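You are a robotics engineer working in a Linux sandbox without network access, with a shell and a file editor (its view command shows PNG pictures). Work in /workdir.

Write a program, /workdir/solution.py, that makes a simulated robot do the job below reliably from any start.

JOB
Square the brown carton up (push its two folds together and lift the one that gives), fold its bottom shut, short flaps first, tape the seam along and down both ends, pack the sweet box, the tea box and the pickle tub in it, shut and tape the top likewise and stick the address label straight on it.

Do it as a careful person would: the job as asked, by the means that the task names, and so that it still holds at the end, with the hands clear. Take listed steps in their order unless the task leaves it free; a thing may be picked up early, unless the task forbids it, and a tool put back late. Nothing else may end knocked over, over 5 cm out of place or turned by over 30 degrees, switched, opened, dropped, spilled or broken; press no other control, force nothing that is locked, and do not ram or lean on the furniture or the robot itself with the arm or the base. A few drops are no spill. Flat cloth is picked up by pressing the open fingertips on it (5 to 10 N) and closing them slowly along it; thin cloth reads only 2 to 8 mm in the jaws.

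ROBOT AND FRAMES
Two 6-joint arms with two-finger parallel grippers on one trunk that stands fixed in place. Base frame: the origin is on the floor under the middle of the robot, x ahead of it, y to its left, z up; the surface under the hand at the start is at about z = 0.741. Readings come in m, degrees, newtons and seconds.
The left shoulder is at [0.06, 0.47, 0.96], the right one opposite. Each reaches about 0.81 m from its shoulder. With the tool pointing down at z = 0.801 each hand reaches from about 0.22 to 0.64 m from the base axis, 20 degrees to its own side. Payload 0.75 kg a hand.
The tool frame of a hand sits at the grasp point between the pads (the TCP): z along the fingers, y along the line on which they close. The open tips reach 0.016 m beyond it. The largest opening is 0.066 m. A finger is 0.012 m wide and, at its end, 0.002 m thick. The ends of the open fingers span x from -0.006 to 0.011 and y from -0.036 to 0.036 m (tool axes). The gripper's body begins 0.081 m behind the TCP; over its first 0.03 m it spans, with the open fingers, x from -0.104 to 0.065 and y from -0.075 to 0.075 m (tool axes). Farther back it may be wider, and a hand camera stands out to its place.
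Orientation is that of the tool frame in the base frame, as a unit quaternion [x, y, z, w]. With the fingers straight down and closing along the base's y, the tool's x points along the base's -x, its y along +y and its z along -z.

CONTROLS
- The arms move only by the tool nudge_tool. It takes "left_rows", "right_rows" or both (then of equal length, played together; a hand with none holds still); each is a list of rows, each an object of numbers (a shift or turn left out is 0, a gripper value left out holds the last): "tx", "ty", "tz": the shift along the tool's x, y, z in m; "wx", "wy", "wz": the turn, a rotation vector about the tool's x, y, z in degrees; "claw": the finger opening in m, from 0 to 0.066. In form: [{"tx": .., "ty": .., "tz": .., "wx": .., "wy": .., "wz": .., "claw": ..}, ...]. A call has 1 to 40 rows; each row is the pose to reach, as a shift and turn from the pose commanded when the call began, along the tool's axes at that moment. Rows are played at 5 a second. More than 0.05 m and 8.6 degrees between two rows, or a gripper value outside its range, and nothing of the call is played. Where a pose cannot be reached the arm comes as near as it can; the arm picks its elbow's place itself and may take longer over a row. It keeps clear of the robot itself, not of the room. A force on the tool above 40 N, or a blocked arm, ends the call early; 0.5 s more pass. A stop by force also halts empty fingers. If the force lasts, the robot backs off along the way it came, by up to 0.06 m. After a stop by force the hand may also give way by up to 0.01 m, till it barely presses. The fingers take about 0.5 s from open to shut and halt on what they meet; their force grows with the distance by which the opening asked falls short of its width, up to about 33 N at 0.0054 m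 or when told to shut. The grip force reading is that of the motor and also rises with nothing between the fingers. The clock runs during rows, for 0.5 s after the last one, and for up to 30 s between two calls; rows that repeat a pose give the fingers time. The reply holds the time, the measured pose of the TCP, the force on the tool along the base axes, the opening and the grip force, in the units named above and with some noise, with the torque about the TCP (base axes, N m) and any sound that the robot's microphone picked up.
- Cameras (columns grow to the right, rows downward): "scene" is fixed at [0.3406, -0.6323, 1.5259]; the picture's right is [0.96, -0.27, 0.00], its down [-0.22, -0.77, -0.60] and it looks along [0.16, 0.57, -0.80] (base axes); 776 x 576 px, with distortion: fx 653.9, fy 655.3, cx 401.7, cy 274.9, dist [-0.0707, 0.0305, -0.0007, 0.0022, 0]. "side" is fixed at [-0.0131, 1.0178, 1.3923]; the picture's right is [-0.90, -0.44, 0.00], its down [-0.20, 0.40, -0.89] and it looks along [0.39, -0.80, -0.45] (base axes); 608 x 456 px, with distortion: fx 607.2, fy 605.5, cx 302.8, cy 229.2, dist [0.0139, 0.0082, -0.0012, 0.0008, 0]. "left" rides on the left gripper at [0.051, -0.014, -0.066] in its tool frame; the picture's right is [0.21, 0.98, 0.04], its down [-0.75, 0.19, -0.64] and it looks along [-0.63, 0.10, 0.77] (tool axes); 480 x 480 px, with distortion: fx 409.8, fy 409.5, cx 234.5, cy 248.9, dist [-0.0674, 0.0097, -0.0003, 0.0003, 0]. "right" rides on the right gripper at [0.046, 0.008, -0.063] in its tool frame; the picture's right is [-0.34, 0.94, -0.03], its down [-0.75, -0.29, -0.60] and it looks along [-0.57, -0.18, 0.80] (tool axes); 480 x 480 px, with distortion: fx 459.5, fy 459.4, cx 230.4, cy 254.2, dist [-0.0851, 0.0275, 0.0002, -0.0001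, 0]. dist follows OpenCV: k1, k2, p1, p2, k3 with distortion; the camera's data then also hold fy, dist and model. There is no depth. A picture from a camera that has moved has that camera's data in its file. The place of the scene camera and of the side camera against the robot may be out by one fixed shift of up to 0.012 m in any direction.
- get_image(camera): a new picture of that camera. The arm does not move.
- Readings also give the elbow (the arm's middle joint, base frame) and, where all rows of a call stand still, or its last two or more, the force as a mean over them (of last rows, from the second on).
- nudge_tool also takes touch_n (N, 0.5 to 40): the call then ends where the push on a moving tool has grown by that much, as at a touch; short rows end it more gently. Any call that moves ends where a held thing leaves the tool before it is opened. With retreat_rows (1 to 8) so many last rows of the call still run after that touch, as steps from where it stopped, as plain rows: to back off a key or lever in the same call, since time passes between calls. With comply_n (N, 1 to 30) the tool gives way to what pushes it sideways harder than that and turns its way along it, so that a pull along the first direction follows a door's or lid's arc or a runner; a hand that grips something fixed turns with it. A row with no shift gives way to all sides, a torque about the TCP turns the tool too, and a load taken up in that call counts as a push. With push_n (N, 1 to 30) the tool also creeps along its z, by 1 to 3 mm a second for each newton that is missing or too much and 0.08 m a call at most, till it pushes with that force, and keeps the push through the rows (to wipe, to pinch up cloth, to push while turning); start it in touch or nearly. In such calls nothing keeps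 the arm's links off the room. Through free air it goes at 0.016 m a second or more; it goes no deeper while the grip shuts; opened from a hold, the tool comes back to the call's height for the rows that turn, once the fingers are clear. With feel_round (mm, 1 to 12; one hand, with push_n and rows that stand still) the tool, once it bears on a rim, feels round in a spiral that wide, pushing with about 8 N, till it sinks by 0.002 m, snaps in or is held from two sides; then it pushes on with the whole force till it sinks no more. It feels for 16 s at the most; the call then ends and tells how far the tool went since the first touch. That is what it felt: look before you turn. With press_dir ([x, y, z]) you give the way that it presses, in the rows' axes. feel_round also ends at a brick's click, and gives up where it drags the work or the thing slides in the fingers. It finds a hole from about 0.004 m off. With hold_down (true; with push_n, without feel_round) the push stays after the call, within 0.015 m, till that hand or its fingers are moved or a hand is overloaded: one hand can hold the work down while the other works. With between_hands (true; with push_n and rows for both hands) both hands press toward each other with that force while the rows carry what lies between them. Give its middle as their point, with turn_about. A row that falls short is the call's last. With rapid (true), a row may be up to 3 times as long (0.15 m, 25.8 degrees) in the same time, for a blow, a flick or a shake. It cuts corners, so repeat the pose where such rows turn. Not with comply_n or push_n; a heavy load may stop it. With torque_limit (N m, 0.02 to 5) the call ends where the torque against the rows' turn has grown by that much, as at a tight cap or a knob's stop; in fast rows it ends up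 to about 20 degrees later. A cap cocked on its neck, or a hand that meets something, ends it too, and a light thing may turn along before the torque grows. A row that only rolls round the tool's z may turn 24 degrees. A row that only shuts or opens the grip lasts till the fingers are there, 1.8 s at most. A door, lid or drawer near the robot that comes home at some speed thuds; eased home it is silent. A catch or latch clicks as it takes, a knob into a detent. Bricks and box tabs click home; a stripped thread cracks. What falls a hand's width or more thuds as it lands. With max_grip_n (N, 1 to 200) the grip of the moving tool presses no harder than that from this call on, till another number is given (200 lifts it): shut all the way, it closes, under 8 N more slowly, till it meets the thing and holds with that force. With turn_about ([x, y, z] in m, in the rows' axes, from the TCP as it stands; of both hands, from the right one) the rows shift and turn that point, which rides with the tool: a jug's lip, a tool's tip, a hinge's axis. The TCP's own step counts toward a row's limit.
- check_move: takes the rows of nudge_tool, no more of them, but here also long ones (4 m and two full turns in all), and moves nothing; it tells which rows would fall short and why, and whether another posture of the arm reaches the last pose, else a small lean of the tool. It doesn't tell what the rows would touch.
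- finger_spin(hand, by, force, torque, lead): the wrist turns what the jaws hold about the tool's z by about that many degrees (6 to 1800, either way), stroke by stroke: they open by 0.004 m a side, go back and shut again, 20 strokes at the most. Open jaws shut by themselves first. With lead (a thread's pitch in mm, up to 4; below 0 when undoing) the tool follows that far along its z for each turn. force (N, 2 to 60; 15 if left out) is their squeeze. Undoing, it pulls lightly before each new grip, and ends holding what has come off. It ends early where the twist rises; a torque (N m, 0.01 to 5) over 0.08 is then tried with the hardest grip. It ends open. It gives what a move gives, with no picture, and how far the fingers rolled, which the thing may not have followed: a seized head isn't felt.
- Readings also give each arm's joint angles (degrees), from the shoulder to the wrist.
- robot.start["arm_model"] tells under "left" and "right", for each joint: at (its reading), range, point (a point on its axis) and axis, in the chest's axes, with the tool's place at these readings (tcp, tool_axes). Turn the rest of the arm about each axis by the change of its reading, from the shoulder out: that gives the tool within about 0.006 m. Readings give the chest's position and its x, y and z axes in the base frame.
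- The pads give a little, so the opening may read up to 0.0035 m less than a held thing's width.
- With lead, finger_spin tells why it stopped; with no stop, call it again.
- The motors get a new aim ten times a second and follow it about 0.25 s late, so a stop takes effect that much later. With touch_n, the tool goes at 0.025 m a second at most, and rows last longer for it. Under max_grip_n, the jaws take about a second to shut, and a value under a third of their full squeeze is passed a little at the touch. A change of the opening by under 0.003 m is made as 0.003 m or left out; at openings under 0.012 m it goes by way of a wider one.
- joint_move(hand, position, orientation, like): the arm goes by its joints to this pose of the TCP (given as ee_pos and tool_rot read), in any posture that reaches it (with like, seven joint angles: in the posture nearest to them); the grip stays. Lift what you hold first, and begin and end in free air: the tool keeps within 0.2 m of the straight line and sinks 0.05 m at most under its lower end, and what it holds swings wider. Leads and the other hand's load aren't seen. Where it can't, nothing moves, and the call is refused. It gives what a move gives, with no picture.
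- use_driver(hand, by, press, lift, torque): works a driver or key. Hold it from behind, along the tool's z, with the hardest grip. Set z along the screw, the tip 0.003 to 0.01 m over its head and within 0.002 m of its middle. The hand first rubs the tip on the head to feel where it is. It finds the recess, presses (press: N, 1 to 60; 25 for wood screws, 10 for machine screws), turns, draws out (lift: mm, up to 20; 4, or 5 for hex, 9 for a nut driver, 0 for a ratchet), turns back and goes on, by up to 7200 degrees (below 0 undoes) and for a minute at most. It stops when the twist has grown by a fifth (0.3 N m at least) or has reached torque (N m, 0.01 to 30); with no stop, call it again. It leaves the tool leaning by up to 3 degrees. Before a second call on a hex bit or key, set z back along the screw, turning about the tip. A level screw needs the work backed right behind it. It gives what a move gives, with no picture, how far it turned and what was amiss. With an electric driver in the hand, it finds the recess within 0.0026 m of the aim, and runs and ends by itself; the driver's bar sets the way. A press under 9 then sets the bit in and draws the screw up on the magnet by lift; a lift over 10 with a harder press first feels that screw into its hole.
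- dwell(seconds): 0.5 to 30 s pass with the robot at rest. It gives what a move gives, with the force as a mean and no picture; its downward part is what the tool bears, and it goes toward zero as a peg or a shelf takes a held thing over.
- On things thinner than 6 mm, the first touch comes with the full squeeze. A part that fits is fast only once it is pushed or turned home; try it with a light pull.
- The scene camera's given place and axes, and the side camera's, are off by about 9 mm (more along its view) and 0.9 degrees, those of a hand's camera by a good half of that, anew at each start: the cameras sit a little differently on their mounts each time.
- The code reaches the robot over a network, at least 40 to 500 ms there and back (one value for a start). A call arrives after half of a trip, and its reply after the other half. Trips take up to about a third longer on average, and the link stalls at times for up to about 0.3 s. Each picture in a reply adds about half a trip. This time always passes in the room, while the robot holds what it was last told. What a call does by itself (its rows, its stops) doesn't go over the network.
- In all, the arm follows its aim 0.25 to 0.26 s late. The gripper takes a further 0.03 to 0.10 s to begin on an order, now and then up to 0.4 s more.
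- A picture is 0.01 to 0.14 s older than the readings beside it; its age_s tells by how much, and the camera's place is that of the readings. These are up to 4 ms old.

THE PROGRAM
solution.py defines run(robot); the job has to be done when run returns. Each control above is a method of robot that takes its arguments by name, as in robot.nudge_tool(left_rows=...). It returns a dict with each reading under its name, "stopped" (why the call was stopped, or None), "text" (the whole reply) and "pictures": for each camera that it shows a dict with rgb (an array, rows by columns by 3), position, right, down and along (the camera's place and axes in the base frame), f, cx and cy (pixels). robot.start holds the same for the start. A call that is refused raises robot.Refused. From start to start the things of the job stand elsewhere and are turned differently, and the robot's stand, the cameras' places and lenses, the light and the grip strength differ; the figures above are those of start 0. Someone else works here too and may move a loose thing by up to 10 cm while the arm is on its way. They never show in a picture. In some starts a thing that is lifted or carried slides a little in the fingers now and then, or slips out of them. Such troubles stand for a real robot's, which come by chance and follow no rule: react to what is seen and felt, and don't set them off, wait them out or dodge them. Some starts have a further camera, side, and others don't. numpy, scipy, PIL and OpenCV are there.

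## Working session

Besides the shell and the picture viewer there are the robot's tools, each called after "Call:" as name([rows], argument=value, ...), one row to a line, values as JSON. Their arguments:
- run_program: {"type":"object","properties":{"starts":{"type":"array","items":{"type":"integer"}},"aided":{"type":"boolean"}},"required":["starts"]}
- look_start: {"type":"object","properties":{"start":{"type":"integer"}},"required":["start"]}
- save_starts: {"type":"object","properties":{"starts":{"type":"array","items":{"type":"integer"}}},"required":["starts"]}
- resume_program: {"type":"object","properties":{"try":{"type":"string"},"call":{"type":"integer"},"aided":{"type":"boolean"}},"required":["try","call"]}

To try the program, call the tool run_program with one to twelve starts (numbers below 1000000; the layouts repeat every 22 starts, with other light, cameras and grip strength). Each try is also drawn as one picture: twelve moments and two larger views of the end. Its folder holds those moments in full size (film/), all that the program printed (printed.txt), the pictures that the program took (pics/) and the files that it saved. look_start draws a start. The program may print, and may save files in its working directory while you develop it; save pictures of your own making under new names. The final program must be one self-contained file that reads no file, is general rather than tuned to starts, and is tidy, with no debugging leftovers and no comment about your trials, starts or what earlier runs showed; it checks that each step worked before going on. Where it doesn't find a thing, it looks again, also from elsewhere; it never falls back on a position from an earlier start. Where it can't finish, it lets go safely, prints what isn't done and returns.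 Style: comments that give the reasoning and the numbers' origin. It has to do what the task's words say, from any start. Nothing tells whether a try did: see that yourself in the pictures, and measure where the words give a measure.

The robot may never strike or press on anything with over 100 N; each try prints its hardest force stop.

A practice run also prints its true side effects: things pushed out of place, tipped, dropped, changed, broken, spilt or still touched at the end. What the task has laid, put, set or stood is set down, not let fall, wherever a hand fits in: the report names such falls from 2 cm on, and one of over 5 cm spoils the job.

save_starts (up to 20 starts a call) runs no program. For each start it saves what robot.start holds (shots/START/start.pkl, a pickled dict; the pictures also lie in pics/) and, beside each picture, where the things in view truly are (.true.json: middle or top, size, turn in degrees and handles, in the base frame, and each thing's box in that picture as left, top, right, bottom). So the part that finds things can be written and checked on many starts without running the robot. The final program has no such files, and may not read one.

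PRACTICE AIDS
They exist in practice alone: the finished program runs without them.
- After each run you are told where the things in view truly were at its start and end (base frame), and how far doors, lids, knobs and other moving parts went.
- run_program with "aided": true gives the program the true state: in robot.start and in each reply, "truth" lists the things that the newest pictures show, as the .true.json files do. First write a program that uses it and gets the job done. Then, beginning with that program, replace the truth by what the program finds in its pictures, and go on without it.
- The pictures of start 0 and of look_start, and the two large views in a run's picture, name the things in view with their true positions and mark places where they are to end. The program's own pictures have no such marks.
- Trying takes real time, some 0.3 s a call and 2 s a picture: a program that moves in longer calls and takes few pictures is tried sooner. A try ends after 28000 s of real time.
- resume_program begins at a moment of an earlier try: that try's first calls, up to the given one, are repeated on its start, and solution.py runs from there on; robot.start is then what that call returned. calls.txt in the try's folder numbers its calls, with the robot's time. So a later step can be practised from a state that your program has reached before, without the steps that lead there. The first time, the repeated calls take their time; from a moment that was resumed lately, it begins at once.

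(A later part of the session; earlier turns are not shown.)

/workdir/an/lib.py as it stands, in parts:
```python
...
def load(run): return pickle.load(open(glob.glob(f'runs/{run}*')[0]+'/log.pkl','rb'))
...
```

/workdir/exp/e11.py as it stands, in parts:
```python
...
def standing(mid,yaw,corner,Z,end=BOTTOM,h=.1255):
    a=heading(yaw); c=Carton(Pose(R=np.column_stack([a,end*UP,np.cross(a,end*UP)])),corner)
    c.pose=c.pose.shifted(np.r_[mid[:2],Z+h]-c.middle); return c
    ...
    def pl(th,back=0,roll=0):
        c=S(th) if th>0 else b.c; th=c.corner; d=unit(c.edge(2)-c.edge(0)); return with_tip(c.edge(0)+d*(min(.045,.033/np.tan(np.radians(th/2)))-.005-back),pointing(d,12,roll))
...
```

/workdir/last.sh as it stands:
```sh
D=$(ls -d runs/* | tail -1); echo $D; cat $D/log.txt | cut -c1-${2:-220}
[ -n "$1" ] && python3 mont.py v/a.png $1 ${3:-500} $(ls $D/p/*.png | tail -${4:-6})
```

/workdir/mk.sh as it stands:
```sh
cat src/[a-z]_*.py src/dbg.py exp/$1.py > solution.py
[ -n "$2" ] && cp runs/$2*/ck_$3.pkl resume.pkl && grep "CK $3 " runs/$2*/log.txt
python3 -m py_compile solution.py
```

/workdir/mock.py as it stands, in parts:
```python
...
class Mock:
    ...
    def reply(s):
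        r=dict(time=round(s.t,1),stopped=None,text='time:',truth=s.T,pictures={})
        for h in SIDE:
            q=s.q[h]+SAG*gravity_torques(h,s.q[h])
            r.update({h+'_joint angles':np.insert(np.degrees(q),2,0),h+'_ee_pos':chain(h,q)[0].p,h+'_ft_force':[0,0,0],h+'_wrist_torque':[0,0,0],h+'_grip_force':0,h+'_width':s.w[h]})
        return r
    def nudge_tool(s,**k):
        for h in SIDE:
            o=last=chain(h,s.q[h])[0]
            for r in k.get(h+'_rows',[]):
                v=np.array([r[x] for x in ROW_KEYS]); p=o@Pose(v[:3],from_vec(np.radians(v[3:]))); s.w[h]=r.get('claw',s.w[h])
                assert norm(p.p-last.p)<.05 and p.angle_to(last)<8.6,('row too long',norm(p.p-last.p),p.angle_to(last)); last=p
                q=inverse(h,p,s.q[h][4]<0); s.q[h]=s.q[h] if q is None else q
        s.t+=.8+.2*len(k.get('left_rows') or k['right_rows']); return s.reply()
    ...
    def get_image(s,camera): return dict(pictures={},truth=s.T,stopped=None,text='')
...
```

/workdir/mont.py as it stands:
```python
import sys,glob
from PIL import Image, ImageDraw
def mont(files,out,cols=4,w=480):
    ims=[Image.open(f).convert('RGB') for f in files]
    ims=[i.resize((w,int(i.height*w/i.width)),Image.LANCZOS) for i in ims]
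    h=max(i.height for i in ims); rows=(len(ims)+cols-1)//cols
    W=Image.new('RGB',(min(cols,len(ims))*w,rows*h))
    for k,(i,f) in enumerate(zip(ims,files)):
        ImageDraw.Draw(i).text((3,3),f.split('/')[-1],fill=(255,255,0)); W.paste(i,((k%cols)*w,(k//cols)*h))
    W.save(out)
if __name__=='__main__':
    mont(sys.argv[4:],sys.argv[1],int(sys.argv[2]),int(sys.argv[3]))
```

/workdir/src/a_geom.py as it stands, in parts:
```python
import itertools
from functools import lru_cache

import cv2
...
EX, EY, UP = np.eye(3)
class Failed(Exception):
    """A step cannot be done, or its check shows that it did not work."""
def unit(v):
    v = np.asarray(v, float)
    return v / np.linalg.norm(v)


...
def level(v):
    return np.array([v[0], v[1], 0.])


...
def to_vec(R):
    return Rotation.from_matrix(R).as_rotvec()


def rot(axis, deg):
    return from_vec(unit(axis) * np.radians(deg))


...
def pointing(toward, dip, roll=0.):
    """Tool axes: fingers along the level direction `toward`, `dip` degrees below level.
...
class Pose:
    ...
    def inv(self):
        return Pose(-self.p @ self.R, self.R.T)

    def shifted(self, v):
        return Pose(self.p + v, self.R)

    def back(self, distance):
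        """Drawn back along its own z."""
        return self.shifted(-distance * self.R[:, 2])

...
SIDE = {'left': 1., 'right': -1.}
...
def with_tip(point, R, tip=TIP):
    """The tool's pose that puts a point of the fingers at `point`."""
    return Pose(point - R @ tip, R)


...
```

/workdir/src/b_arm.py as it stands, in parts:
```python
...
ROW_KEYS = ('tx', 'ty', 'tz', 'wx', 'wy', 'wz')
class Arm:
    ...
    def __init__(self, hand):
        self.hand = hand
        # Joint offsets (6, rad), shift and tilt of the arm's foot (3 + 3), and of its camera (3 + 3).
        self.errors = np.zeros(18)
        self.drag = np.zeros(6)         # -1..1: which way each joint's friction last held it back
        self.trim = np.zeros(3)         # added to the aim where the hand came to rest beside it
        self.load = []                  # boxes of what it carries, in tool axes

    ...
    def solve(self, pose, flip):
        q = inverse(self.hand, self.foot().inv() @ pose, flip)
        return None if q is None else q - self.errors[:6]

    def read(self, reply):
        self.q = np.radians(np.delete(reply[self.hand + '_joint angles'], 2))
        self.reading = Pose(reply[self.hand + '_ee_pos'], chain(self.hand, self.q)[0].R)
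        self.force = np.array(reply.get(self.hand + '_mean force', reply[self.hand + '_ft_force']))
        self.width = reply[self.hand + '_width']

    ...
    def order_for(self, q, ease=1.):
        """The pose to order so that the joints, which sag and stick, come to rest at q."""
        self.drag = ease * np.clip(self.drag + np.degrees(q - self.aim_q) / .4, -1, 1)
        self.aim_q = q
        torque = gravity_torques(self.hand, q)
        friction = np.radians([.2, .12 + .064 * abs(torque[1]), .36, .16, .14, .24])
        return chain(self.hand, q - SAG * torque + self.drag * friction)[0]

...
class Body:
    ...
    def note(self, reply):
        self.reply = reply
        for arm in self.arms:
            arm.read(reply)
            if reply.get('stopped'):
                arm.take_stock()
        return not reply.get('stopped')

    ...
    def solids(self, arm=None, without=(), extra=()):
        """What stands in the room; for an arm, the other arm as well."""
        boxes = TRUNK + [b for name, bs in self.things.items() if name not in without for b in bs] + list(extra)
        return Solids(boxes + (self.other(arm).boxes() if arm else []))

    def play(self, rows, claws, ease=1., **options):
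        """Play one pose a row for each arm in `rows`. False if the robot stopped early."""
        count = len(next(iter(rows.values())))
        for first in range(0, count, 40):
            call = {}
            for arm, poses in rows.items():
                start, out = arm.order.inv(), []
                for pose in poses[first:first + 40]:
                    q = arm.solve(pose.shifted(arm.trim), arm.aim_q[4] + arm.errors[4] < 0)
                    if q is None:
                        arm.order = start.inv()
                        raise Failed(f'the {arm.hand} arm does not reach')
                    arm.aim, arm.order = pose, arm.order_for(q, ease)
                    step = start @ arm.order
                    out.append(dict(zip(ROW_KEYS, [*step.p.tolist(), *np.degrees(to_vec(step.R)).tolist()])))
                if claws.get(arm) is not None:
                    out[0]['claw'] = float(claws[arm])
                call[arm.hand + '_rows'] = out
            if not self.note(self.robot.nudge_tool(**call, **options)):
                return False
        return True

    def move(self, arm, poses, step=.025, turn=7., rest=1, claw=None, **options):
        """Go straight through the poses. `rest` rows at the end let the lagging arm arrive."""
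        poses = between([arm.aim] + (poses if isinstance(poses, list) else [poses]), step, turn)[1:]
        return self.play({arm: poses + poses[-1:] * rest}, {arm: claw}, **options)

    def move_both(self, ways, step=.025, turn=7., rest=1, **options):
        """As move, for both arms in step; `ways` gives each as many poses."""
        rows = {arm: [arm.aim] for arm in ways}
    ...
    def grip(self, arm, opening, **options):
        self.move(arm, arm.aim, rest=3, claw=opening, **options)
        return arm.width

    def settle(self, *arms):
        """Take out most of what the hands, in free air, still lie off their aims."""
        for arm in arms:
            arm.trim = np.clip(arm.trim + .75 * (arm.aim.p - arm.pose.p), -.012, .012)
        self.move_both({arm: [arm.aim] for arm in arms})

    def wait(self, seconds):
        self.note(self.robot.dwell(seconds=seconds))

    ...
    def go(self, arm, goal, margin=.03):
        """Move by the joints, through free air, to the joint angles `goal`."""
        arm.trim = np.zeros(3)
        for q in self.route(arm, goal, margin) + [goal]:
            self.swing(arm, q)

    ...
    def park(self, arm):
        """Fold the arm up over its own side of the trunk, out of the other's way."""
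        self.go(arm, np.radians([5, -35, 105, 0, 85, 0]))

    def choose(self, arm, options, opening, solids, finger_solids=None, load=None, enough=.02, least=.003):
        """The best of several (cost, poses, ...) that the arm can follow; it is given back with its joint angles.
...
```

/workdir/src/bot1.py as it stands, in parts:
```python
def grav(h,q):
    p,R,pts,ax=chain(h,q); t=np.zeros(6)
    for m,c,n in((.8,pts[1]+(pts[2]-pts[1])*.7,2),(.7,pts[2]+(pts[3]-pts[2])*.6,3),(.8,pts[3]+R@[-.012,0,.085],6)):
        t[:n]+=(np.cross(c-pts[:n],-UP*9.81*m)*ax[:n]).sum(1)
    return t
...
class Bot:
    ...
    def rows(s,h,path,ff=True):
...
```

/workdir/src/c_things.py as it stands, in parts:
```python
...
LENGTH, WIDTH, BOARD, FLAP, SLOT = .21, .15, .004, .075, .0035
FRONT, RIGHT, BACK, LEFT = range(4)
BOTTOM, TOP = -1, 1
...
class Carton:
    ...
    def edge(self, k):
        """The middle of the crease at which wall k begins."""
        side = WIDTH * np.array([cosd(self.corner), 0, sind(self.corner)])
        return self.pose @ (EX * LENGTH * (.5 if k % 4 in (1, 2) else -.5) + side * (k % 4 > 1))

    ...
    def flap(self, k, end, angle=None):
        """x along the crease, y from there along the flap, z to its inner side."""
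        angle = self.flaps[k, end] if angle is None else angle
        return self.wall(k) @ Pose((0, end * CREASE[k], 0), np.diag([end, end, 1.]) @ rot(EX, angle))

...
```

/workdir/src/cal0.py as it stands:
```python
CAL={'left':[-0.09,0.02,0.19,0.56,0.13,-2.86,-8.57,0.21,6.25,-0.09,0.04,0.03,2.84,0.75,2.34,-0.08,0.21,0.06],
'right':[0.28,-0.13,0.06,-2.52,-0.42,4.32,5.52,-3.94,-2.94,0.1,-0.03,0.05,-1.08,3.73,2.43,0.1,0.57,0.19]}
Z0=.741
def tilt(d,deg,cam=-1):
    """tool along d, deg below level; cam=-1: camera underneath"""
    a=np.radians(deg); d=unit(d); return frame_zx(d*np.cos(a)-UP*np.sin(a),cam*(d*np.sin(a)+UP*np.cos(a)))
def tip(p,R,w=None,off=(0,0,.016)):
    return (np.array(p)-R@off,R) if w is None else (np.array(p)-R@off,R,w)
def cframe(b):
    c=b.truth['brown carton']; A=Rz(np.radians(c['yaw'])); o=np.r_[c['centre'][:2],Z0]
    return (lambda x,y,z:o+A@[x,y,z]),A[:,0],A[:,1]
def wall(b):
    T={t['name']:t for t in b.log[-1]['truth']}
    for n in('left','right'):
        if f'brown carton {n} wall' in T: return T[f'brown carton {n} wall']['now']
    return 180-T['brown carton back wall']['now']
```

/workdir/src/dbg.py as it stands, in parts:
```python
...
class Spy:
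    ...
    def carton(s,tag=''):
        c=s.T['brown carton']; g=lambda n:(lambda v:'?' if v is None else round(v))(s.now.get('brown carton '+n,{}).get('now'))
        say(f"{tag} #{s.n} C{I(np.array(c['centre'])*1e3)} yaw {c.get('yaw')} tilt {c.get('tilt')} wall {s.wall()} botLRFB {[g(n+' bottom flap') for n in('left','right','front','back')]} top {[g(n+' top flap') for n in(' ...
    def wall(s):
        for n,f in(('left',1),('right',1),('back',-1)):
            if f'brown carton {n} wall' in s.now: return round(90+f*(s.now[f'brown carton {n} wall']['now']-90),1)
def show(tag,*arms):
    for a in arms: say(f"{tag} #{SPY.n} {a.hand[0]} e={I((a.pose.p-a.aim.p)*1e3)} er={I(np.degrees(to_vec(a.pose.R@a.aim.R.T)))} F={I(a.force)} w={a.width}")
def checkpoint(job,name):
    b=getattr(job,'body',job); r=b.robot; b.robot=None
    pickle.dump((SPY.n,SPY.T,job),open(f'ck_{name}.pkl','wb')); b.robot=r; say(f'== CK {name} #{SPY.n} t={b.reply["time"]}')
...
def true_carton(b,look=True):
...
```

Call:
resume_program(try="014_start0", call=33, aided=true)

```text
start 0: the program ran to its end; ended at 74 s after 8 calls; force stops 0; side effects: parcel is still touched; parcel left is still touched; parcel back bottom is still touched; picture: runs/015_start0/film.png
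truly, at the start (base frame, m): brown carton middle [0.477, -0.1, 0.743], turned -93.0 degrees; sweet box middle [0.367, 0.255, 0.76], turned -28.0 degrees; brown carton inside top [0.432, -0.098, 0.82], turned -93.0 degrees; tea box middle [0.37, 0.083, 0.762], turned 177.0 degrees; pickle tub middle [0.48, 0.294, 0.761], turned -135.0 degrees; address label middle [0.605, 0.148, 0.816], turned -93.0 degrees; brown carton left bottom flap middle [0.394, -0.066, 0.75], turned to 0.0 degrees (shut 90.0, open 0.0); brown carton front bottom flap middle [0.388, -0.096, 0.743], turned to 0.0 degrees (shut 90.0, open 0.0); brown carton back bottom flap middle [0.38, -0.245, 0.752], turned to 0.0 degrees (shut 90.0, open 0.0); brown carton left wall middle [0.478, -0.07, 0.75], turned to 2.0 degrees (shut 90.0, open 0.0); brown carton right bottom flap middle [0.383, -0.276, 0.746], turned to -0.0 degrees (shut 90.0, open 0.0); brown carton back wall middle [0.469, -0.25, 0.752], turned to 178.0 degrees (shut 90.0, open 0.0); brown carton right wall middle [0.467, -0.28, 0.746], turned to 2.0 degrees (shut 90.0, open 0.0); brown carton left top flap middle [0.563, -0.075, 0.75], turned to 0.0 degrees (shut 90.0, open 0.0); brown carton front top flap middle [0.566, -0.105, 0.743], turned to 0.0 degrees (shut 90.0, open 0.0); brown carton back top flap middle [0.558, -0.255, 0.752], turned to 0.0 degrees (shut 90.0, open 0.0)
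truly, at the end (base frame, m): brown carton middle [0.438, -0.069, 0.875], turned -111.0 degrees; sweet box middle [0.367, 0.255, 0.76], turned -28.0 degrees; brown carton inside top [0.512, -0.094, 0.919], turned -111.0 degrees; tea box middle [0.37, 0.086, 0.762], turned 179.0 degrees; pickle tub middle [0.48, 0.294, 0.761], turned -135.0 degrees; address label middle [0.605, 0.148, 0.816], turned -93.0 degrees; brown carton back bottom flap middle [0.571, -0.132, 0.963], turned to 10.9 degrees (shut 90.0, open 0.0); brown carton left wall middle [0.545, -0.006, 0.867], turned to 83.0 degrees (shut 90.0, open 0.0); brown carton left bottom flap middle [0.548, 0.0, 0.951], turned to -0.0 degrees (shut 90.0, open 0.0); brown carton left top flap middle [0.542, -0.011, 0.782], turned to -1.4 degrees (shut 90.0, open 0.0); brown carton back wall middle [0.574, -0.141, 0.875], turned to 97.1 degrees (shut 90.0, open 0.0); brown carton right bottom flap middle [0.471, -0.199, 0.968], turned to 0.0 degrees (shut 90.0, open 0.0); brown carton front bottom flap middle [0.442, -0.063, 0.964], turned to 0.3 degrees (shut 90.0, open 0.0); brown carton front top flap middle [0.432, -0.074, 0.787], turned to -4.1 degrees (shut 90.0, open 0.0); brown carton right wall middle [0.468, -0.205, 0.883], turned to 83.0 degrees (shut 90.0, open 0.0); brown carton back top flap middle [0.567, -0.145, 0.786], turned to 6.7 degrees (shut 90.0, open 0.0)
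truly, parts that move: brown carton left bottom flap turns from 90 (shut) to 0 (open) degrees: 0 at the start, 0 to 0 on the way, -0 at the end; brown carton front bottom flap turns from 90 (shut) to 0 (open) degrees: 0 at the start, 0 to 0.3 on the way, 0.3 at the end; brown carton back bottom flap turns from 90 (shut) to 0 (open) degrees: 0 at the start, -24 to 10.9 on the way, 10.9 at the end; brown carton left wall turns from 90 (shut) to 0 (open) degrees: 2 at the start, 2 to 103.5 on the way, 83 at the end; brown carton right bottom flap turns from 90 (shut) to 0 (open) degrees: -0 at the start, -0 to -0 on the way, 0 at the end; brown carton back wall turns from 90 (shut) to 0 (open) degrees: 178 at the start, 76.5 to 178 on the way, 97.1 at the end; brown carton right wall turns from 90 (shut) to 0 (open) degrees: 2 at the start, 2 to 103.5 on the way, 83 at the end; brown carton left top flap turns from 90 (shut) to 0 (open) degrees: 0 at the start, -1.4 to 0 on the way, -1.4 at the end
```

```bash
cd /workdir && sh last.sh 4 150 380
```

```text
runs/015_start0
90 th=86.1 #36 l e=[9,9,-4] er=[0,1,1] F=[7,-2,-4] w=0.066
rel #37 C[429,-67,868] yaw -99.0 tilt 89 wall 41.3 botLRFB [0,0,0,-2] top [-1,?,0,-1]
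== CK b90 #37 t=64.9
110 th=103.5 #38 l e=[10,11,-2] er=[0,0,2] F=[-4,8,2] w=0.066
rel #39 C[421,-65,870] yaw -103.0 tilt 90 wall 51.4 botLRFB [0,0,0,-1] top [-1,?,0,0]
== CK b110 #39 t=70.5
130 th=83.0 #40 l e=[34,30,0] er=[0,1,5] F=[-7,18,5] w=0.0663
real 28
```

```bash
cd /workdir && python3 - <<'E'
s=open('exp/e11.py').read()
i=s.index("    def pl(")
s=s[:i]+"""    def pl(th,back=0,c=None):
        c=c or S(th); d=unit(level(c.edge(2)-c.edge(0))); return with_tip(c.wall(LEFT)@[.05,0,-.004-back],pointing(rot(UP,-15)@d,12,0))
    b.move(L,L.aim.back(.05),claw=0); c=true_carton(b); p=pl(0,.015,c); b.move(L,[p.back(.04),p]); cur=50
    for top in(115,130,150,168):
        ths=np.linspace(cur,top,8); ok=b.move_both({L:[pl(t) for t in ths],R:[S(t).flap(BACK,BOTTOM)@G for t in ths]},step=.015); show(f'{top} th={SPY.wall()}',L)
        if not ok or SPY.wall()<top-20: break
        cur=top*.5; ths=np.linspace(top,cur,8); b.move_both({L:[pl(t,.02) for t in ths],R:[S(t).flap(BACK,BOTTOM)@G for t in ths]},step=.015); SPY.carton('rel')
        checkpoint(b,f'b{top}')
    b.robot.get_image(camera='scene')
"""
open('exp/e12.py','w').write(s)
E
sh mk.sh e12 015 b110; python3 mock.py r
```

```text
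== CK b110 #39 t=70.5
model err 0.03786215943255533
real 0
```

Call:
resume_program(try="015_start0", call=39, aided=true)

```text
start 0: the program ran to its end; ended at 78 s after 5 calls; force stops 0; side effects: parcel left is still touched; parcel back bottom is still touched; picture: runs/016_start0/film.png
truly, at the start (base frame, m): brown carton middle [0.477, -0.1, 0.743], turned -93.0 degrees; sweet box middle [0.367, 0.255, 0.76], turned -28.0 degrees; brown carton inside top [0.432, -0.098, 0.82], turned -93.0 degrees; tea box middle [0.37, 0.083, 0.762], turned 177.0 degrees; pickle tub middle [0.48, 0.294, 0.761], turned -135.0 degrees; address label middle [0.605, 0.148, 0.816], turned -93.0 degrees; brown carton left bottom flap middle [0.394, -0.066, 0.75], turned to 0.0 degrees (shut 90.0, open 0.0); brown carton front bottom flap middle [0.388, -0.096, 0.743], turned to 0.0 degrees (shut 90.0, open 0.0); brown carton back bottom flap middle [0.38, -0.245, 0.752], turned to 0.0 degrees (shut 90.0, open 0.0); brown carton left wall middle [0.478, -0.07, 0.75], turned to 2.0 degrees (shut 90.0, open 0.0); brown carton right bottom flap middle [0.383, -0.276, 0.746], turned to -0.0 degrees (shut 90.0, open 0.0); brown carton back wall middle [0.469, -0.25, 0.752], turned to 178.0 degrees (shut 90.0, open 0.0); brown carton right wall middle [0.467, -0.28, 0.746], turned to 2.0 degrees (shut 90.0, open 0.0); brown carton left top flap middle [0.563, -0.075, 0.75], turned to 0.0 degrees (shut 90.0, open 0.0); brown carton front top flap middle [0.566, -0.105, 0.743], turned to 0.0 degrees (shut 90.0, open 0.0); brown carton back top flap middle [0.558, -0.255, 0.752], turned to 0.0 degrees (shut 90.0, open 0.0)
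truly, at the end (base frame, m): brown carton middle [0.402, -0.09, 0.873], turned -124.0 degrees; sweet box middle [0.367, 0.255, 0.76], turned -28.0 degrees; brown carton inside top [0.467, -0.13, 0.919], turned -124.0 degrees; tea box middle [0.37, 0.086, 0.762], turned 179.0 degrees; pickle tub middle [0.48, 0.294, 0.761], turned -135.0 degrees; address label middle [0.605, 0.148, 0.816], turned -93.0 degrees; brown carton back bottom flap middle [0.553, -0.119, 0.962], turned to -0.1 degrees (shut 90.0, open 0.0); brown carton left wall middle [0.536, -0.018, 0.867], turned to 111.4 degrees (shut 90.0, open 0.0); brown carton left bottom flap middle [0.537, -0.013, 0.952], turned to -0.0 degrees (shut 90.0, open 0.0); brown carton left top flap middle [0.535, -0.022, 0.782], turned to -1.3 degrees (shut 90.0, open 0.0); brown carton back wall middle [0.552, -0.124, 0.873], turned to 68.6 degrees (shut 90.0, open 0.0); brown carton right bottom flap middle [0.419, -0.192, 0.963], turned to -1.2 degrees (shut 90.0, open 0.0); brown carton front bottom flap middle [0.404, -0.085, 0.962], turned to 0.3 degrees (shut 90.0, open 0.0); brown carton front top flap middle [0.401, -0.095, 0.784], turned to 0.5 degrees (shut 90.0, open 0.0); brown carton back top flap middle [0.551, -0.129, 0.784], turned to 0.4 degrees (shut 90.0, open 0.0); brown carton right wall middle [0.418, -0.196, 0.878], turned to 111.4 degrees (shut 90.0, open 0.0)
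truly, parts that move: brown carton left bottom flap turns from 90 (shut) to 0 (open) degrees: 0 at the start, 0 to 0 on the way, -0 at the end; brown carton front bottom flap turns from 90 (shut) to 0 (open) degrees: 0 at the start, 0 to 0.3 on the way, 0.3 at the end; brown carton back bottom flap turns from 90 (shut) to 0 (open) degrees: 0 at the start, -3.6 to 4.6 on the way, -0.1 at the end; brown carton left wall turns from 90 (shut) to 0 (open) degrees: 2 at the start, 2 to 111.5 on the way, 111.4 at the end; brown carton right bottom flap turns from 90 (shut) to 0 (open) degrees: -0 at the start, -4.9 to -0 on the way, -1.2 at the end; brown carton back wall turns from 90 (shut) to 0 (open) degrees: 178 at the start, 68.5 to 178 on the way, 68.6 at the end; brown carton right wall turns from 90 (shut) to 0 (open) degrees: 2 at the start, 2 to 111.5 on the way, 111.4 at the end; brown carton left top flap turns from 90 (shut) to 0 (open) degrees: 0 at the start, -1.4 to 0 on the way, -1.3 at the end
```

```bash
cd /workdir && sh last.sh 4 150 380
```

```text
runs/016_start0
TEXT 43 ['stopped in row 12 (left hand): the held thing left the tool; the commanded pose is now the measured one']
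115 th=111.5 #43 l e=[0,0,0] er=[0,0,0] F=[1,0,0] w=0.0
real 13
```

```bash
cd /workdir && python3 - <<'E'
s=open('src/b_arm.py').read()
i=s.index("    def play("); j=s.index("    def move(")
s=s[:i]+'''    def play(self, rows, claws, ease=1., **options):
        """Play one pose a row for each arm in `rows`. False if the robot stopped early."""
        first, count = 0, len(next(iter(rows.values())))
        while first < count:
            angles = {arm: [arm.solve(pose.shifted(arm.trim), arm.aim_q[4] + arm.errors[4] < 0)
                            for pose in poses[first:first + 40]] for arm, poses in rows.items()}
            if any(q is None for path in angles.values() for q in path):
                raise Failed('an arm does not reach')
            call = {}
            for arm, path in angles.items():
                start = arm.order.inv()
                steps = [start @ arm.order_for(q, ease) for q in path]
                arm.order, arm.aim = arm.order @ steps[-1], rows[arm][first + len(path) - 1]
                call[arm.hand + '_rows'] = [
                    dict(zip(ROW_KEYS, [*s.p.tolist(), *np.degrees(to_vec(s.R)).tolist()])) for s in steps]
                if claws.get(arm) is not None:
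                    call[arm.hand + '_rows'][0]['claw'] = float(claws[arm])
            if self.note(self.robot.nudge_tool(**call, **options)):
                first += 40
                continue
            # Card that slides off both fingers is reported as lost even if the hand only pushed it.
            stop = re.search(r'in row (\\d+) \\((\\w+) hand\\): the held thing left', self.reply['stopped'])
            if not stop or getattr(self, stop[2]).holding:
                return False
            first += int(stop[1])
            self.move_both({arm: [poses[first - 1]] for arm, poses in rows.items()}, rest=0)
        return True

'''+s[j:]
s=s.replace("        self.load = []                  #","        self.holding = False\n        self.load = []                  #")
open('src/b_arm.py','w').write(s)
s=open('src/a_geom.py').read().replace("import itertools\n","import itertools\nimport re\n"); open('src/a_geom.py','w').write(s)
s=open('exp/e12.py').read().replace("    G=b.G\n","    G=b.G; L.holding=R.holding=False\n").replace("b.move(L,L.aim.back(.05),claw=0)","b.move(L,L.aim.back(.06)); b.grip(L,0)"); open('exp/e12.py','w').write(s)
E
sh mk.sh e12 015 b110; python3 mock.py r
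```

```text
== CK b110 #39 t=70.5
model err 0.03786215943255533
real 0
```

Call:
resume_program(try="015_start0", call=39, aided=true)

```text
start 0: the program ran to its end; ended at 98 s after 12 calls; force stops 0; side effects: parcel left is still touched; parcel back bottom is still touched; picture: runs/017_start0/film.png
truly, at the start (base frame, m): brown carton middle [0.477, -0.1, 0.743], turned -93.0 degrees; sweet box middle [0.367, 0.255, 0.76], turned -28.0 degrees; brown carton inside top [0.432, -0.098, 0.82], turned -93.0 degrees; tea box middle [0.37, 0.083, 0.762], turned 177.0 degrees; pickle tub middle [0.48, 0.294, 0.761], turned -135.0 degrees; address label middle [0.605, 0.148, 0.816], turned -93.0 degrees; brown carton left bottom flap middle [0.394, -0.066, 0.75], turned to 0.0 degrees (shut 90.0, open 0.0); brown carton front bottom flap middle [0.388, -0.096, 0.743], turned to 0.0 degrees (shut 90.0, open 0.0); brown carton back bottom flap middle [0.38, -0.245, 0.752], turned to 0.0 degrees (shut 90.0, open 0.0); brown carton left wall middle [0.478, -0.07, 0.75], turned to 2.0 degrees (shut 90.0, open 0.0); brown carton right bottom flap middle [0.383, -0.276, 0.746], turned to -0.0 degrees (shut 90.0, open 0.0); brown carton back wall middle [0.469, -0.25, 0.752], turned to 178.0 degrees (shut 90.0, open 0.0); brown carton right wall middle [0.467, -0.28, 0.746], turned to 2.0 degrees (shut 90.0, open 0.0); brown carton left top flap middle [0.563, -0.075, 0.75], turned to 0.0 degrees (shut 90.0, open 0.0); brown carton front top flap middle [0.566, -0.105, 0.743], turned to 0.0 degrees (shut 90.0, open 0.0); brown carton back top flap middle [0.558, -0.255, 0.752], turned to 0.0 degrees (shut 90.0, open 0.0)
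truly, at the end (base frame, m): brown carton middle [0.421, -0.154, 0.874], turned -106.0 degrees; sweet box middle [0.367, 0.255, 0.76], turned -28.0 degrees; brown carton inside top [0.49, -0.17, 0.926], turned -106.0 degrees; tea box middle [0.37, 0.086, 0.762], turned 179.0 degrees; pickle tub middle [0.48, 0.294, 0.761], turned -135.0 degrees; address label middle [0.605, 0.148, 0.816], turned -93.0 degrees; brown carton back bottom flap middle [0.546, -0.073, 0.967], turned to 1.3 degrees (shut 90.0, open 0.0); brown carton left wall middle [0.516, -0.015, 0.869], turned to 135.0 degrees (shut 90.0, open 0.0); brown carton left bottom flap middle [0.509, -0.007, 0.953], turned to -0.0 degrees (shut 90.0, open 0.0); brown carton left top flap middle [0.523, -0.023, 0.785], turned to -1.4 degrees (shut 90.0, open 0.0); brown carton back wall middle [0.555, -0.081, 0.879], turned to 45.0 degrees (shut 90.0, open 0.0); brown carton back top flap middle [0.563, -0.09, 0.79], turned to -0.2 degrees (shut 90.0, open 0.0); brown carton front bottom flap middle [0.413, -0.145, 0.962], turned to 0.3 degrees (shut 90.0, open 0.0); brown carton right bottom flap middle [0.452, -0.212, 0.968], turned to 0.0 degrees (shut 90.0, open 0.0); brown carton front top flap middle [0.427, -0.162, 0.786], turned to -2.0 degrees (shut 90.0, open 0.0); brown carton right wall middle [0.46, -0.22, 0.884], turned to 135.0 degrees (shut 90.0, open 0.0)
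truly, parts that move: brown carton left bottom flap turns from 90 (shut) to 0 (open) degrees: 0 at the start, 0 to 0 on the way, -0 at the end; brown carton front bottom flap turns from 90 (shut) to 0 (open) degrees: 0 at the start, 0 to 0.3 on the way, 0.3 at the end; brown carton back bottom flap turns from 90 (shut) to 0 (open) degrees: 0 at the start, -2.1 to 1.3 on the way, 1.3 at the end; brown carton left wall turns from 90 (shut) to 0 (open) degrees: 2 at the start, 2 to 135 on the way, 135 at the end; brown carton right bottom flap turns from 90 (shut) to 0 (open) degrees: -0 at the start, -0 to -0 on the way, 0 at the end; brown carton back wall turns from 90 (shut) to 0 (open) degrees: 178 at the start, 45 to 178 on the way, 45 at the end; brown carton right wall turns from 90 (shut) to 0 (open) degrees: 2 at the start, 2 to 135 on the way, 135 at the end; brown carton left top flap turns from 90 (shut) to 0 (open) degrees: 0 at the start, -1.4 to 0 on the way, -1.4 at the end
```

```bash
cd /workdir && sh last.sh 4 150 380
```

```text
runs/017_start0
115 th=108.8 #44 l e=[8,6,0] er=[0,0,1] F=[-6,7,2] w=0.0
rel #45 C[425,-58,869] yaw -104.0 tilt 89 wall 51.8 botLRFB [0,0,0,-2] top [-1,?,0,0]
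== CK b115 #45 t=81.3
130 th=123.8 #46 l e=[9,8,1] er=[0,0,1] F=[-6,8,4] w=0.0
rel #47 C[414,-64,868] yaw -107.0 tilt 89 wall 63.3 botLRFB [0,0,0,-2] top [-1,?,1,0]
== CK b130 #47 t=87.4
150 th=135.0 #48 l e=[11,12,2] er=[0,0,1] F=[-10,12,4] w=0.0
rel #49 C[396,-86,869] yaw -111.0 tilt 89 wall 83.3 botLRFB [0,0,0,-2] top [-1,?,2,0]
== CK b150 #49 t=93.8
168 th=135.0 #50 l e=[3,6,-1] er=[0,0,0] F=[0,6,2] w=0.0
real 38
```

```bash
cd /workdir
python3 - <<'E'
s=open('exp/e12.py').read()
i=s.index("    b.move(L,L.aim.back(.06))")
s=s[:i]+"""    def sweep(t0,t1,back):
        ths=np.linspace(t0,t1,8); b.move_both({L:[pl(t,back).shifted(UP*.02) for t in ths],R:[(S(t).flap(BACK,BOTTOM)@G).shifted(UP*.015) for t in ths]},step=.015)
    sweep(75,60,.04); SPY.carton('hang')
    sweep(60,142,0); SPY.carton('bent'); b.wait(25); sweep(142,60,.04); SPY.carton('rel'); b.wait(5); SPY.carton('rel')
    b.move(L,L.aim.back(.06))
    b.move(R,standing([.46,-.1],-75,85,Z-.001).flap(BACK,BOTTOM)@G); c=true_carton(b); SPY.carton('down'); checkpoint(b,'sq')
    def pf(f,back=0): return with_tip(c.flap(LEFT,BOTTOM,f)@[0,.06,-.005-back],pointing(c.wall(LEFT).R[:,2],np.interp(f,[0,90,130],[10,50,65]),0))
    b.move(L,[pf(0,.03),pf(0)]); cur=0
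    for top in(45,70,90,110,130):
        b.move(L,[pf(f) for f in np.linspace(cur,top,6)],step=.015); show(top,L); SPY.carton()
        if top==90: b.robot.get_image(camera='scene')
        cur=top*.25; b.move(L,[pf(f) for f in np.linspace(top,cur,6)],step=.015); SPY.carton('rel')
    b.robot.get_image(camera='scene')
"""
open('exp/e13.py','w').write(s)
E
sh mk.sh e13 017 b150; python3 mock.py r
```

```text
== CK b150 #49 t=93.8
model err 0.026026739926622522
== CK sq #57 t=45.0
Traceback (most recent call last):
  File "solution.py", line 645, in run
  File "solution.py", line 708, in main
  File "solution.py", line 417, in move
  File "solution.py", line 393, in play
Failed: an arm does not reach

real 0
```

Call:
resume_program(try="017_start0", call=49, aided=true)

```text
start 0: the program ran to its end; ended at 167 s after 21 calls; force stops 0; side effects: parcel back bottom is still touched; picture: runs/018_start0/film.png
truly, at the start (base frame, m): brown carton middle [0.477, -0.1, 0.743], turned -93.0 degrees; sweet box middle [0.367, 0.255, 0.76], turned -28.0 degrees; brown carton inside top [0.432, -0.098, 0.82], turned -93.0 degrees; tea box middle [0.37, 0.083, 0.762], turned 177.0 degrees; pickle tub middle [0.48, 0.294, 0.761], turned -135.0 degrees; address label middle [0.605, 0.148, 0.816], turned -93.0 degrees; brown carton left bottom flap middle [0.394, -0.066, 0.75], turned to 0.0 degrees (shut 90.0, open 0.0); brown carton front bottom flap middle [0.388, -0.096, 0.743], turned to 0.0 degrees (shut 90.0, open 0.0); brown carton back bottom flap middle [0.38, -0.245, 0.752], turned to 0.0 degrees (shut 90.0, open 0.0); brown carton left wall middle [0.478, -0.07, 0.75], turned to 2.0 degrees (shut 90.0, open 0.0); brown carton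 right bottom flap middle [0.383, -0.276, 0.746], turned to -0.0 degrees (shut 90.0, open 0.0); brown carton back wall middle [0.469, -0.25, 0.752], turned to 178.0 degrees (shut 90.0, open 0.0); brown carton right wall middle [0.467, -0.28, 0.746], turned to 2.0 degrees (shut 90.0, open 0.0); brown carton left top flap middle [0.563, -0.075, 0.75], turned to 0.0 degrees (shut 90.0, open 0.0); brown carton front top flap middle [0.566, -0.105, 0.743], turned to 0.0 degrees (shut 90.0, open 0.0); brown carton back top flap middle [0.558, -0.255, 0.752], turned to 0.0 degrees (shut 90.0, open 0.0)
truly, at the end (base frame, m): brown carton middle [0.419, -0.188, 0.868], turned -76.0 degrees; sweet box middle [0.367, 0.255, 0.76], turned -28.0 degrees; brown carton inside top [0.494, -0.169, 0.912], turned -76.0 degrees; tea box middle [0.37, 0.086, 0.762], turned 179.0 degrees; pickle tub middle [0.48, 0.294, 0.761], turned -135.0 degrees; address label middle [0.605, 0.148, 0.816], turned -93.0 degrees; brown carton back bottom flap middle [0.538, -0.09, 0.957], turned to -1.2 degrees (shut 90.0, open 0.0); brown carton left bottom flap middle [0.452, -0.036, 0.953], turned to 1.4 degrees (shut 90.0, open 0.0); brown carton left wall middle [0.451, -0.036, 0.868], turned to 116.3 degrees (shut 90.0, open 0.0); brown carton back wall middle [0.537, -0.09, 0.868], turned to 63.7 degrees (shut 90.0, open 0.0); brown carton front bottom flap middle [0.419, -0.188, 0.957], turned to 0.3 degrees (shut 90.0, open 0.0); brown carton right bottom flap middle [0.505, -0.242, 0.953], turned to 0.0 degrees (shut 90.0, open 0.0); brown carton left top flap middle [0.451, -0.035, 0.783], turned to -1.4 degrees (shut 90.0, open 0.0); brown carton right wall middle [0.505, -0.242, 0.868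], turned to 116.3 degrees (shut 90.0, open 0.0); brown carton back top flap middle [0.537, -0.09, 0.779], turned to -0.2 degrees (shut 90.0, open 0.0); brown carton right top flap middle [0.504, -0.242, 0.783], turned to 0.4 degrees (shut 90.0, open 0.0)
truly, parts that move: brown carton left bottom flap turns from 90 (shut) to 0 (open) degrees: 0 at the start, 0 to 8.6 on the way, 1.4 at the end; brown carton front bottom flap turns from 90 (shut) to 0 (open) degrees: 0 at the start, 0 to 0.3 on the way, 0.3 at the end; brown carton back bottom flap turns from 90 (shut) to 0 (open) degrees: 0 at the start, -8.3 to 0.5 on the way, -1.2 at the end; brown carton left wall turns from 90 (shut) to 0 (open) degrees: 2 at the start, 2 to 135 on the way, 116.3 at the end; brown carton right bottom flap turns from 90 (shut) to 0 (open) degrees: -0 at the start, -0 to -0 on the way, 0 at the end; brown carton back wall turns from 90 (shut) to 0 (open) degrees: 178 at the start, 45 to 178 on the way, 63.7 at the end; brown carton right wall turns from 90 (shut) to 0 (open) degrees: 2 at the start, 2 to 135 on the way, 116.3 at the end; brown carton left top flap turns from 90 (shut) to 0 (open) degrees: 0 at the start, -1.4 to 0 on the way, -1.4 at the end
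```

```bash
cd /workdir && sh last.sh 2 150 600
```

```text
runs/018_start0
hang #50 C[401,-91,869] yaw -105.0 tilt 85 wall 69.8 botLRFB [0,0,0,-6] top [-1,?,1,0]
bent #51 C[402,-115,869] yaw -126.0 tilt 81 wall 135.0 botLRFB [0,0,0,-8] top [-1,0,1,0]
rel #53 C[393,-104,869] yaw -105.0 tilt 85 wall 75.6 botLRFB [0,0,0,-6] top [-1,?,?,0]
rel #54 C[393,-104,868] yaw -105.0 tilt 84 wall 75.6 botLRFB [0,0,0,-6] top [-1,?,?,0]
down #57 C[381,-87,868] yaw -76.0 tilt 90 wall 76.6 botLRFB [0,0,0,0] top [-1,0,?,0]
== CK sq #57 t=138.6
45 #59 l e=[0,3,-1] er=[0,0,0] F=[-6,7,0] w=0.0
 #59 C[396,-152,868] yaw -76.0 tilt 90 wall 101.8 botLRFB [6,0,0,0] top [-1,0,1,0]
rel #60 C[396,-153,868] yaw -76.0 tilt 90 wall 102.3 botLRFB [1,0,0,0] top [-1,0,1,0]
70 #61 l e=[-1,2,0] er=[0,0,0] F=[-7,7,0] w=0.0
 #61 C[411,-177,868] yaw -76.0 tilt 90 wall 113.0 botLRFB [4,0,0,0] top [-1,0,1,0]
rel #62 C[412,-178,868] yaw -76.0 tilt 90 wall 113.6 botLRFB [1,0,0,0] top [-1,0,1,0]
90 #63 l e=[0,0,0] er=[0,0,0] F=[-7,8,-1] w=0.0
 #63 C[420,-187,868] yaw -76.0 tilt 90 wall 118.0 botLRFB [2,0,0,0] top [-1,?,1,0]
rel #65 C[421,-188,868] yaw -76.0 tilt 90 wall 118.5 botLRFB [1,0,0,0] top [-1,0,?,0]
110 #66 l e=[8,4,13] er=[-1,-1,1] F=[-8,11,7] w=0.0
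 #66 C[420,-188,868] yaw -76.0 tilt 90 wall 117.1 botLRFB [3,0,0,-1] top [-1,?,1,0]
rel #67 C[420,-188,868] yaw -76.0 tilt 90 wall 116.9 botLRFB [1,0,0,-1] top [-1,0,?,0]
130 #68 l e=[8,-2,24] er=[-2,-2,0] F=[-8,10,12] w=0.0
 #68 C[419,-188,868] yaw -76.0 tilt 90 wall 116.6 botLRFB [9,0,0,-2] top [-1,?,1,0]
rel #69 C[419,-188,868] yaw -76.0 tilt 90 wall 116.3 botLRFB [1,0,0,-1] top [-1,0,?,0]
real 91
```

```bash
cd /workdir
cat > exp/e14.py <<'E'
def fold(b,arm,k,end,top,pic=False):
    c=true_carton(b); n=level(c.wall(k).R[:,2]); opts=[]
    def pe(f,dz): return with_tip(c.flap(k,end,f)@[0,FLAP,-.002]+UP*dz,pointing(n,5+f*.2,180),np.array([.0136,0,-.0025]))
    def pf(f,y=.045,back=0): return with_tip(c.flap(k,end,f)@[0,y,-.002-back],pointing(n,np.interp(f,[60,90,135],[20,40,62]),180),np.array([.010,0,.0155]))
    way=[pe(0,.03),pe(0,.004)]+[pe(f,-.003) for f in range(0,61,10)]
    rest=[pf(f,np.interp(f,[70,90],[.065,.045])) for f in np.linspace(70,top,7)]
    q,_=b.choose(arm,[(0,way+rest)],.04,b.solids(without=['carton']))
    b.grip(arm,.04); b.go(arm,q[0]); b.move(arm,way[1]); b.settle(arm)
    for ps in(way[2:5],way[5:7],way[7:],rest[:2],rest[2:4],rest[4:]):
        b.move(arm,ps,step=.008); show('',arm); SPY.carton()
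    if pic: b.robot.get_image(camera='scene')
    b.move(arm,arm.aim.shifted(UP*.09-n*.05),step=.015); SPY.carton('released')
def main(b):
    L,R=b.arms
    b.grip(R,.03); b.move(R,R.aim.back(.06)); b.park(R); SPY.carton()
    fold(b,L,LEFT,BOTTOM,135,True)
    fold(b,R,RIGHT,BOTTOM,135); b.park(R); true_carton(b); checkpoint(b,'short')
E
sh mk.sh e14 018 sq; python3 mock.py r
```

```text
== CK sq #57 t=138.6
Traceback (most recent call last):
  File "solution.py", line 645, in run
  File "solution.py", line 704, in main
  File "solution.py", line 417, in move
  File "solution.py", line 393, in play
Failed: an arm does not reach

real 0
```

```bash
cd /workdir && sed -i 's/b.move(R,R.aim.back(.06))/b.move(R,R.aim.shifted(UP*.036).turned(b.c.pose.R[:,0],15,R.aim.p+UP*.02))/' exp/e14.py; sh mk.sh e14 018 sq; python3 mock.py r
```

```text
== CK sq #57 t=138.6
model err 0.030174473997494428
model err 0.030174473997494428
model err 0.030174473997494428
== CK short #89 t=54.6
real 0
```

Call:
resume_program(try="018_start0", call=57, aided=true)

```text
start 0: the program ran to its end; ended at 192 s after 32 calls; force stops 0; side effects: parcel left bottom is still touched; picture: runs/019_start0/film.png
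truly, at the start (base frame, m): brown carton middle [0.477, -0.1, 0.743], turned -93.0 degrees; sweet box middle [0.367, 0.255, 0.76], turned -28.0 degrees; brown carton inside top [0.432, -0.098, 0.82], turned -93.0 degrees; tea box middle [0.37, 0.083, 0.762], turned 177.0 degrees; pickle tub middle [0.48, 0.294, 0.761], turned -135.0 degrees; address label middle [0.605, 0.148, 0.816], turned -93.0 degrees; brown carton left bottom flap middle [0.394, -0.066, 0.75], turned to 0.0 degrees (shut 90.0, open 0.0); brown carton front bottom flap middle [0.388, -0.096, 0.743], turned to 0.0 degrees (shut 90.0, open 0.0); brown carton back bottom flap middle [0.38, -0.245, 0.752], turned to 0.0 degrees (shut 90.0, open 0.0); brown carton left wall middle [0.478, -0.07, 0.75], turned to 2.0 degrees (shut 90.0, open 0.0); brown carton right bottom flap middle [0.383, -0.276, 0.746], turned to -0.0 degrees (shut 90.0, open 0.0); brown carton back wall middle [0.469, -0.25, 0.752], turned to 178.0 degrees (shut 90.0, open 0.0); brown carton right wall middle [0.467, -0.28, 0.746], turned to 2.0 degrees (shut 90.0, open 0.0); brown carton left top flap middle [0.563, -0.075, 0.75], turned to 0.0 degrees (shut 90.0, open 0.0); brown carton front top flap middle [0.566, -0.105, 0.743], turned to 0.0 degrees (shut 90.0, open 0.0); brown carton back top flap middle [0.558, -0.255, 0.752], turned to 0.0 degrees (shut 90.0, open 0.0)
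truly, at the end (base frame, m): brown carton middle [0.341, -0.049, 0.868], turned -90.0 degrees; sweet box middle [0.367, 0.255, 0.76], turned -28.0 degrees; brown carton inside top [0.418, -0.05, 0.912], turned -90.0 degrees; tea box middle [0.37, 0.117, 0.762], turned 179.0 degrees; pickle tub middle [0.48, 0.294, 0.761], turned -135.0 degrees; address label middle [0.605, 0.148, 0.816], turned -93.0 degrees; brown carton left bottom flap middle [0.418, 0.046, 0.951], turned to 14.6 degrees (shut 90.0, open 0.0); brown carton back bottom flap middle [0.499, -0.053, 0.956], turned to -6.9 degrees (shut 90.0, open 0.0); brown carton front bottom flap middle [0.341, -0.049, 0.957], turned to 0.8 degrees (shut 90.0, open 0.0); brown carton left wall middle [0.419, 0.056, 0.868], turned to 88.7 degrees (shut 90.0, open 0.0); brown carton back wall middle [0.494, -0.053, 0.868], turned to 91.3 degrees (shut 90.0, open 0.0); brown carton right bottom flap middle [0.417, -0.141, 0.948], turned to 27.4 degrees (shut 90.0, open 0.0); brown carton left top flap middle [0.419, 0.056, 0.783], turned to 0.1 degrees (shut 90.0, open 0.0); brown carton right wall middle [0.417, -0.158, 0.868], turned to 88.7 degrees (shut 90.0, open 0.0); brown carton back top flap middle [0.494, -0.053, 0.779], turned to 0.2 degrees (shut 90.0, open 0.0); brown carton front top flap middle [0.342, -0.049, 0.779], turned to 1.3 degrees (shut 90.0, open 0.0)
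truly, parts that move: brown carton left bottom flap turns from 90 (shut) to 0 (open) degrees: 0 at the start, 0 to 90.1 on the way, 14.6 at the end; brown carton front bottom flap turns from 90 (shut) to 0 (open) degrees: 0 at the start, -6.7 to 6.9 on the way, 0.8 at the end; brown carton back bottom flap turns from 90 (shut) to 0 (open) degrees: 0 at the start, -8.3 to 0 on the way, -6.9 at the end; brown carton left wall turns from 90 (shut) to 0 (open) degrees: 2 at the start, 2 to 135 on the way, 88.7 at the end; brown carton right bottom flap turns from 90 (shut) to 0 (open) degrees: -0 at the start, -0 to 72.3 on the way, 27.4 at the end; brown carton back wall turns from 90 (shut) to 0 (open) degrees: 178 at the start, 45 to 178 on the way, 91.3 at the end; brown carton right wall turns from 90 (shut) to 0 (open) degrees: 2 at the start, 2 to 135 on the way, 88.7 at the end; brown carton left top flap turns from 90 (shut) to 0 (open) degrees: 0 at the start, -1.4 to 0.1 on the way, 0.1 at the end
```

```bash
cd /workdir && sh last.sh 3 110 480 3
```

```text
runs/019_start0
 #61 C[381,-88,868] yaw -76.0 tilt 90 wall 76.6 botLRFB [0,0,0,-6] top [-1,?,1,0]
 #68 l e=[3,2,6] er=[-1,0,1] F=[-5,6,4] w=0.0401
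 #68 C[385,-101,868] yaw -76.0 tilt 90 wall 77.2 botLRFB [8,0,0,-6] top [-1,?,1,0]
 #69 l e=[5,1,15] er=[-2,0,1] F=[-5,5,7] w=0.0401
 #69 C[386,-110,868] yaw -76.0 tilt 90 wall 77.8 botLRFB [21,0,-2,-6] top [-1,?,1,0]
 #70 l e=[5,0,23] er=[-3,0,1] F=[-2,2,10] w=0.0399
 #70 C[386,-110,868] yaw -76.0 tilt 90 wall 78.0 botLRFB [38,0,-7,-6] top [-1,?,1,0]
 #71 l e=[2,-1,17] er=[-2,-1,1] F=[-3,4,4] w=0.0399
 #71 C[367,-76,889] yaw -84.0 tilt 91 wall 86.9 botLRFB [72,0,-2,-6] top [-1,?,3,0]
 #72 l e=[2,-3,16] er=[-2,0,1] F=[-4,5,7] w=0.0399
 #72 C[369,-67,893] yaw -82.0 tilt 91 wall 87.6 botLRFB [87,0,-1,-6] top [-1,?,3,0]
 #73 l e=[5,-7,30] er=[-4,-1,1] F=[-1,3,14] w=0.0393
 #73 C[382,-73,889] yaw -67.0 tilt 90 wall 91.5 botLRFB [90,0,7,-7] top [-1,?,4,0]
released #75 C[350,-24,868] yaw -89.0 tilt 90 wall 88.3 botLRFB [38,0,0,-7] top [0,0,1,1]
 #81 r e=[3,-3,4] er=[1,0,-1] F=[-4,-5,4] w=0.0404
 #81 C[351,-18,868] yaw -89.0 tilt 90 wall 87.5 botLRFB [38,12,0,-7] top [0,0,1,?]
 #82 r e=[5,-1,9] er=[1,0,-1] F=[-5,-3,6] w=0.0403
 #82 C[352,-17,868] yaw -88.0 tilt 90 wall 87.4 botLRFB [38,30,0,-7] top [0,0,1,?]
 #83 r e=[1,2,11] er=[1,0,-1] F=[-3,0,7] w=0.0401
 #83 C[349,-17,868] yaw -88.0 tilt 90 wall 87.4 botLRFB [38,52,0,-7] top [?,0,3,0]
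 #84 r e=[-5,15,23] er=[3,-1,1] F=[0,5,8] w=0.0404
 #84 C[344,-38,868] yaw -89.0 tilt 90 wall 88.9 botLRFB [29,57,0,-7] top [?,0,2,0]
 #85 r e=[-6,21,33] er=[4,-1,0] F=[-3,6,17] w=0.0403
 #85 C[342,-41,868] yaw -89.0 tilt 90 wall 88.4 botLRFB [27,62,0,-7] top [?,0,3,0]
 #86 r e=[-6,27,40] er=[5,-2,-1] F=[-2,6,21] w=0.0401
 #86 C[340,-44,868] yaw -89.0 tilt 90 wall 86.7 botLRFB [22,72,1,-7] top [?,0,4,0]
released #87 C[341,-73,868] yaw -89.0 tilt 90 wall 89.0 botLRFB [2,20,1,-7] top [0,0,1,0]
== CK short #89 t=191.5
real 54
```

```bash
cd /workdir
cat > an/t3.py <<'E'
exec(open('an/lib.py').read()); exec(open('src/bot1.py').read().split('LOG=')[0])
X=[];Y=[];G=[]
for run in('005','006','007'):
    for e in load(run)[3:]:
        if e['stopped']: break
        if e['kind']!='move': continue
        for h in SIDE:
            a=e['arms'][h]; qc=ik(h,*a['cmd'],a['q'][4]<0); t=jac(h,a['q']).T@np.r_[e['last'][h+'_ft_force'],e['last'][h+'_wrist_torque']]
            X.append(t); Y.append(np.degrees(a['q']-qc)); G.append(grav(h,a['q']))
X,Y,G=map(np.array,(X,Y,G))
for j in range(6):
    A=np.c_[X[:,j],G[:,j]]; k=np.linalg.lstsq(A,Y[:,j],rcond=1e-6)[0]; print(j,k.round(3).tolist(),'res',np.std(A@k-Y[:,j]).round(2),'range',X[:,j].min().round(1),X[:,j].max().round(1))
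E
python3 an/t3.py
```

```text
0 [0.667, 0.0] res 0.3 range -6.0 1.3
1 [0.339, 0.136] res 0.41 range -4.7 1.9
2 [0.228, 0.013] res 0.32 range -2.5 2.6
3 [0.614, 1.263] res 0.28 range -1.3 0.6
4 [0.262, 0.715] res 0.23 range -1.7 3.2
5 [3.036, -21.512] res 0.41 range -0.3 0.3
```

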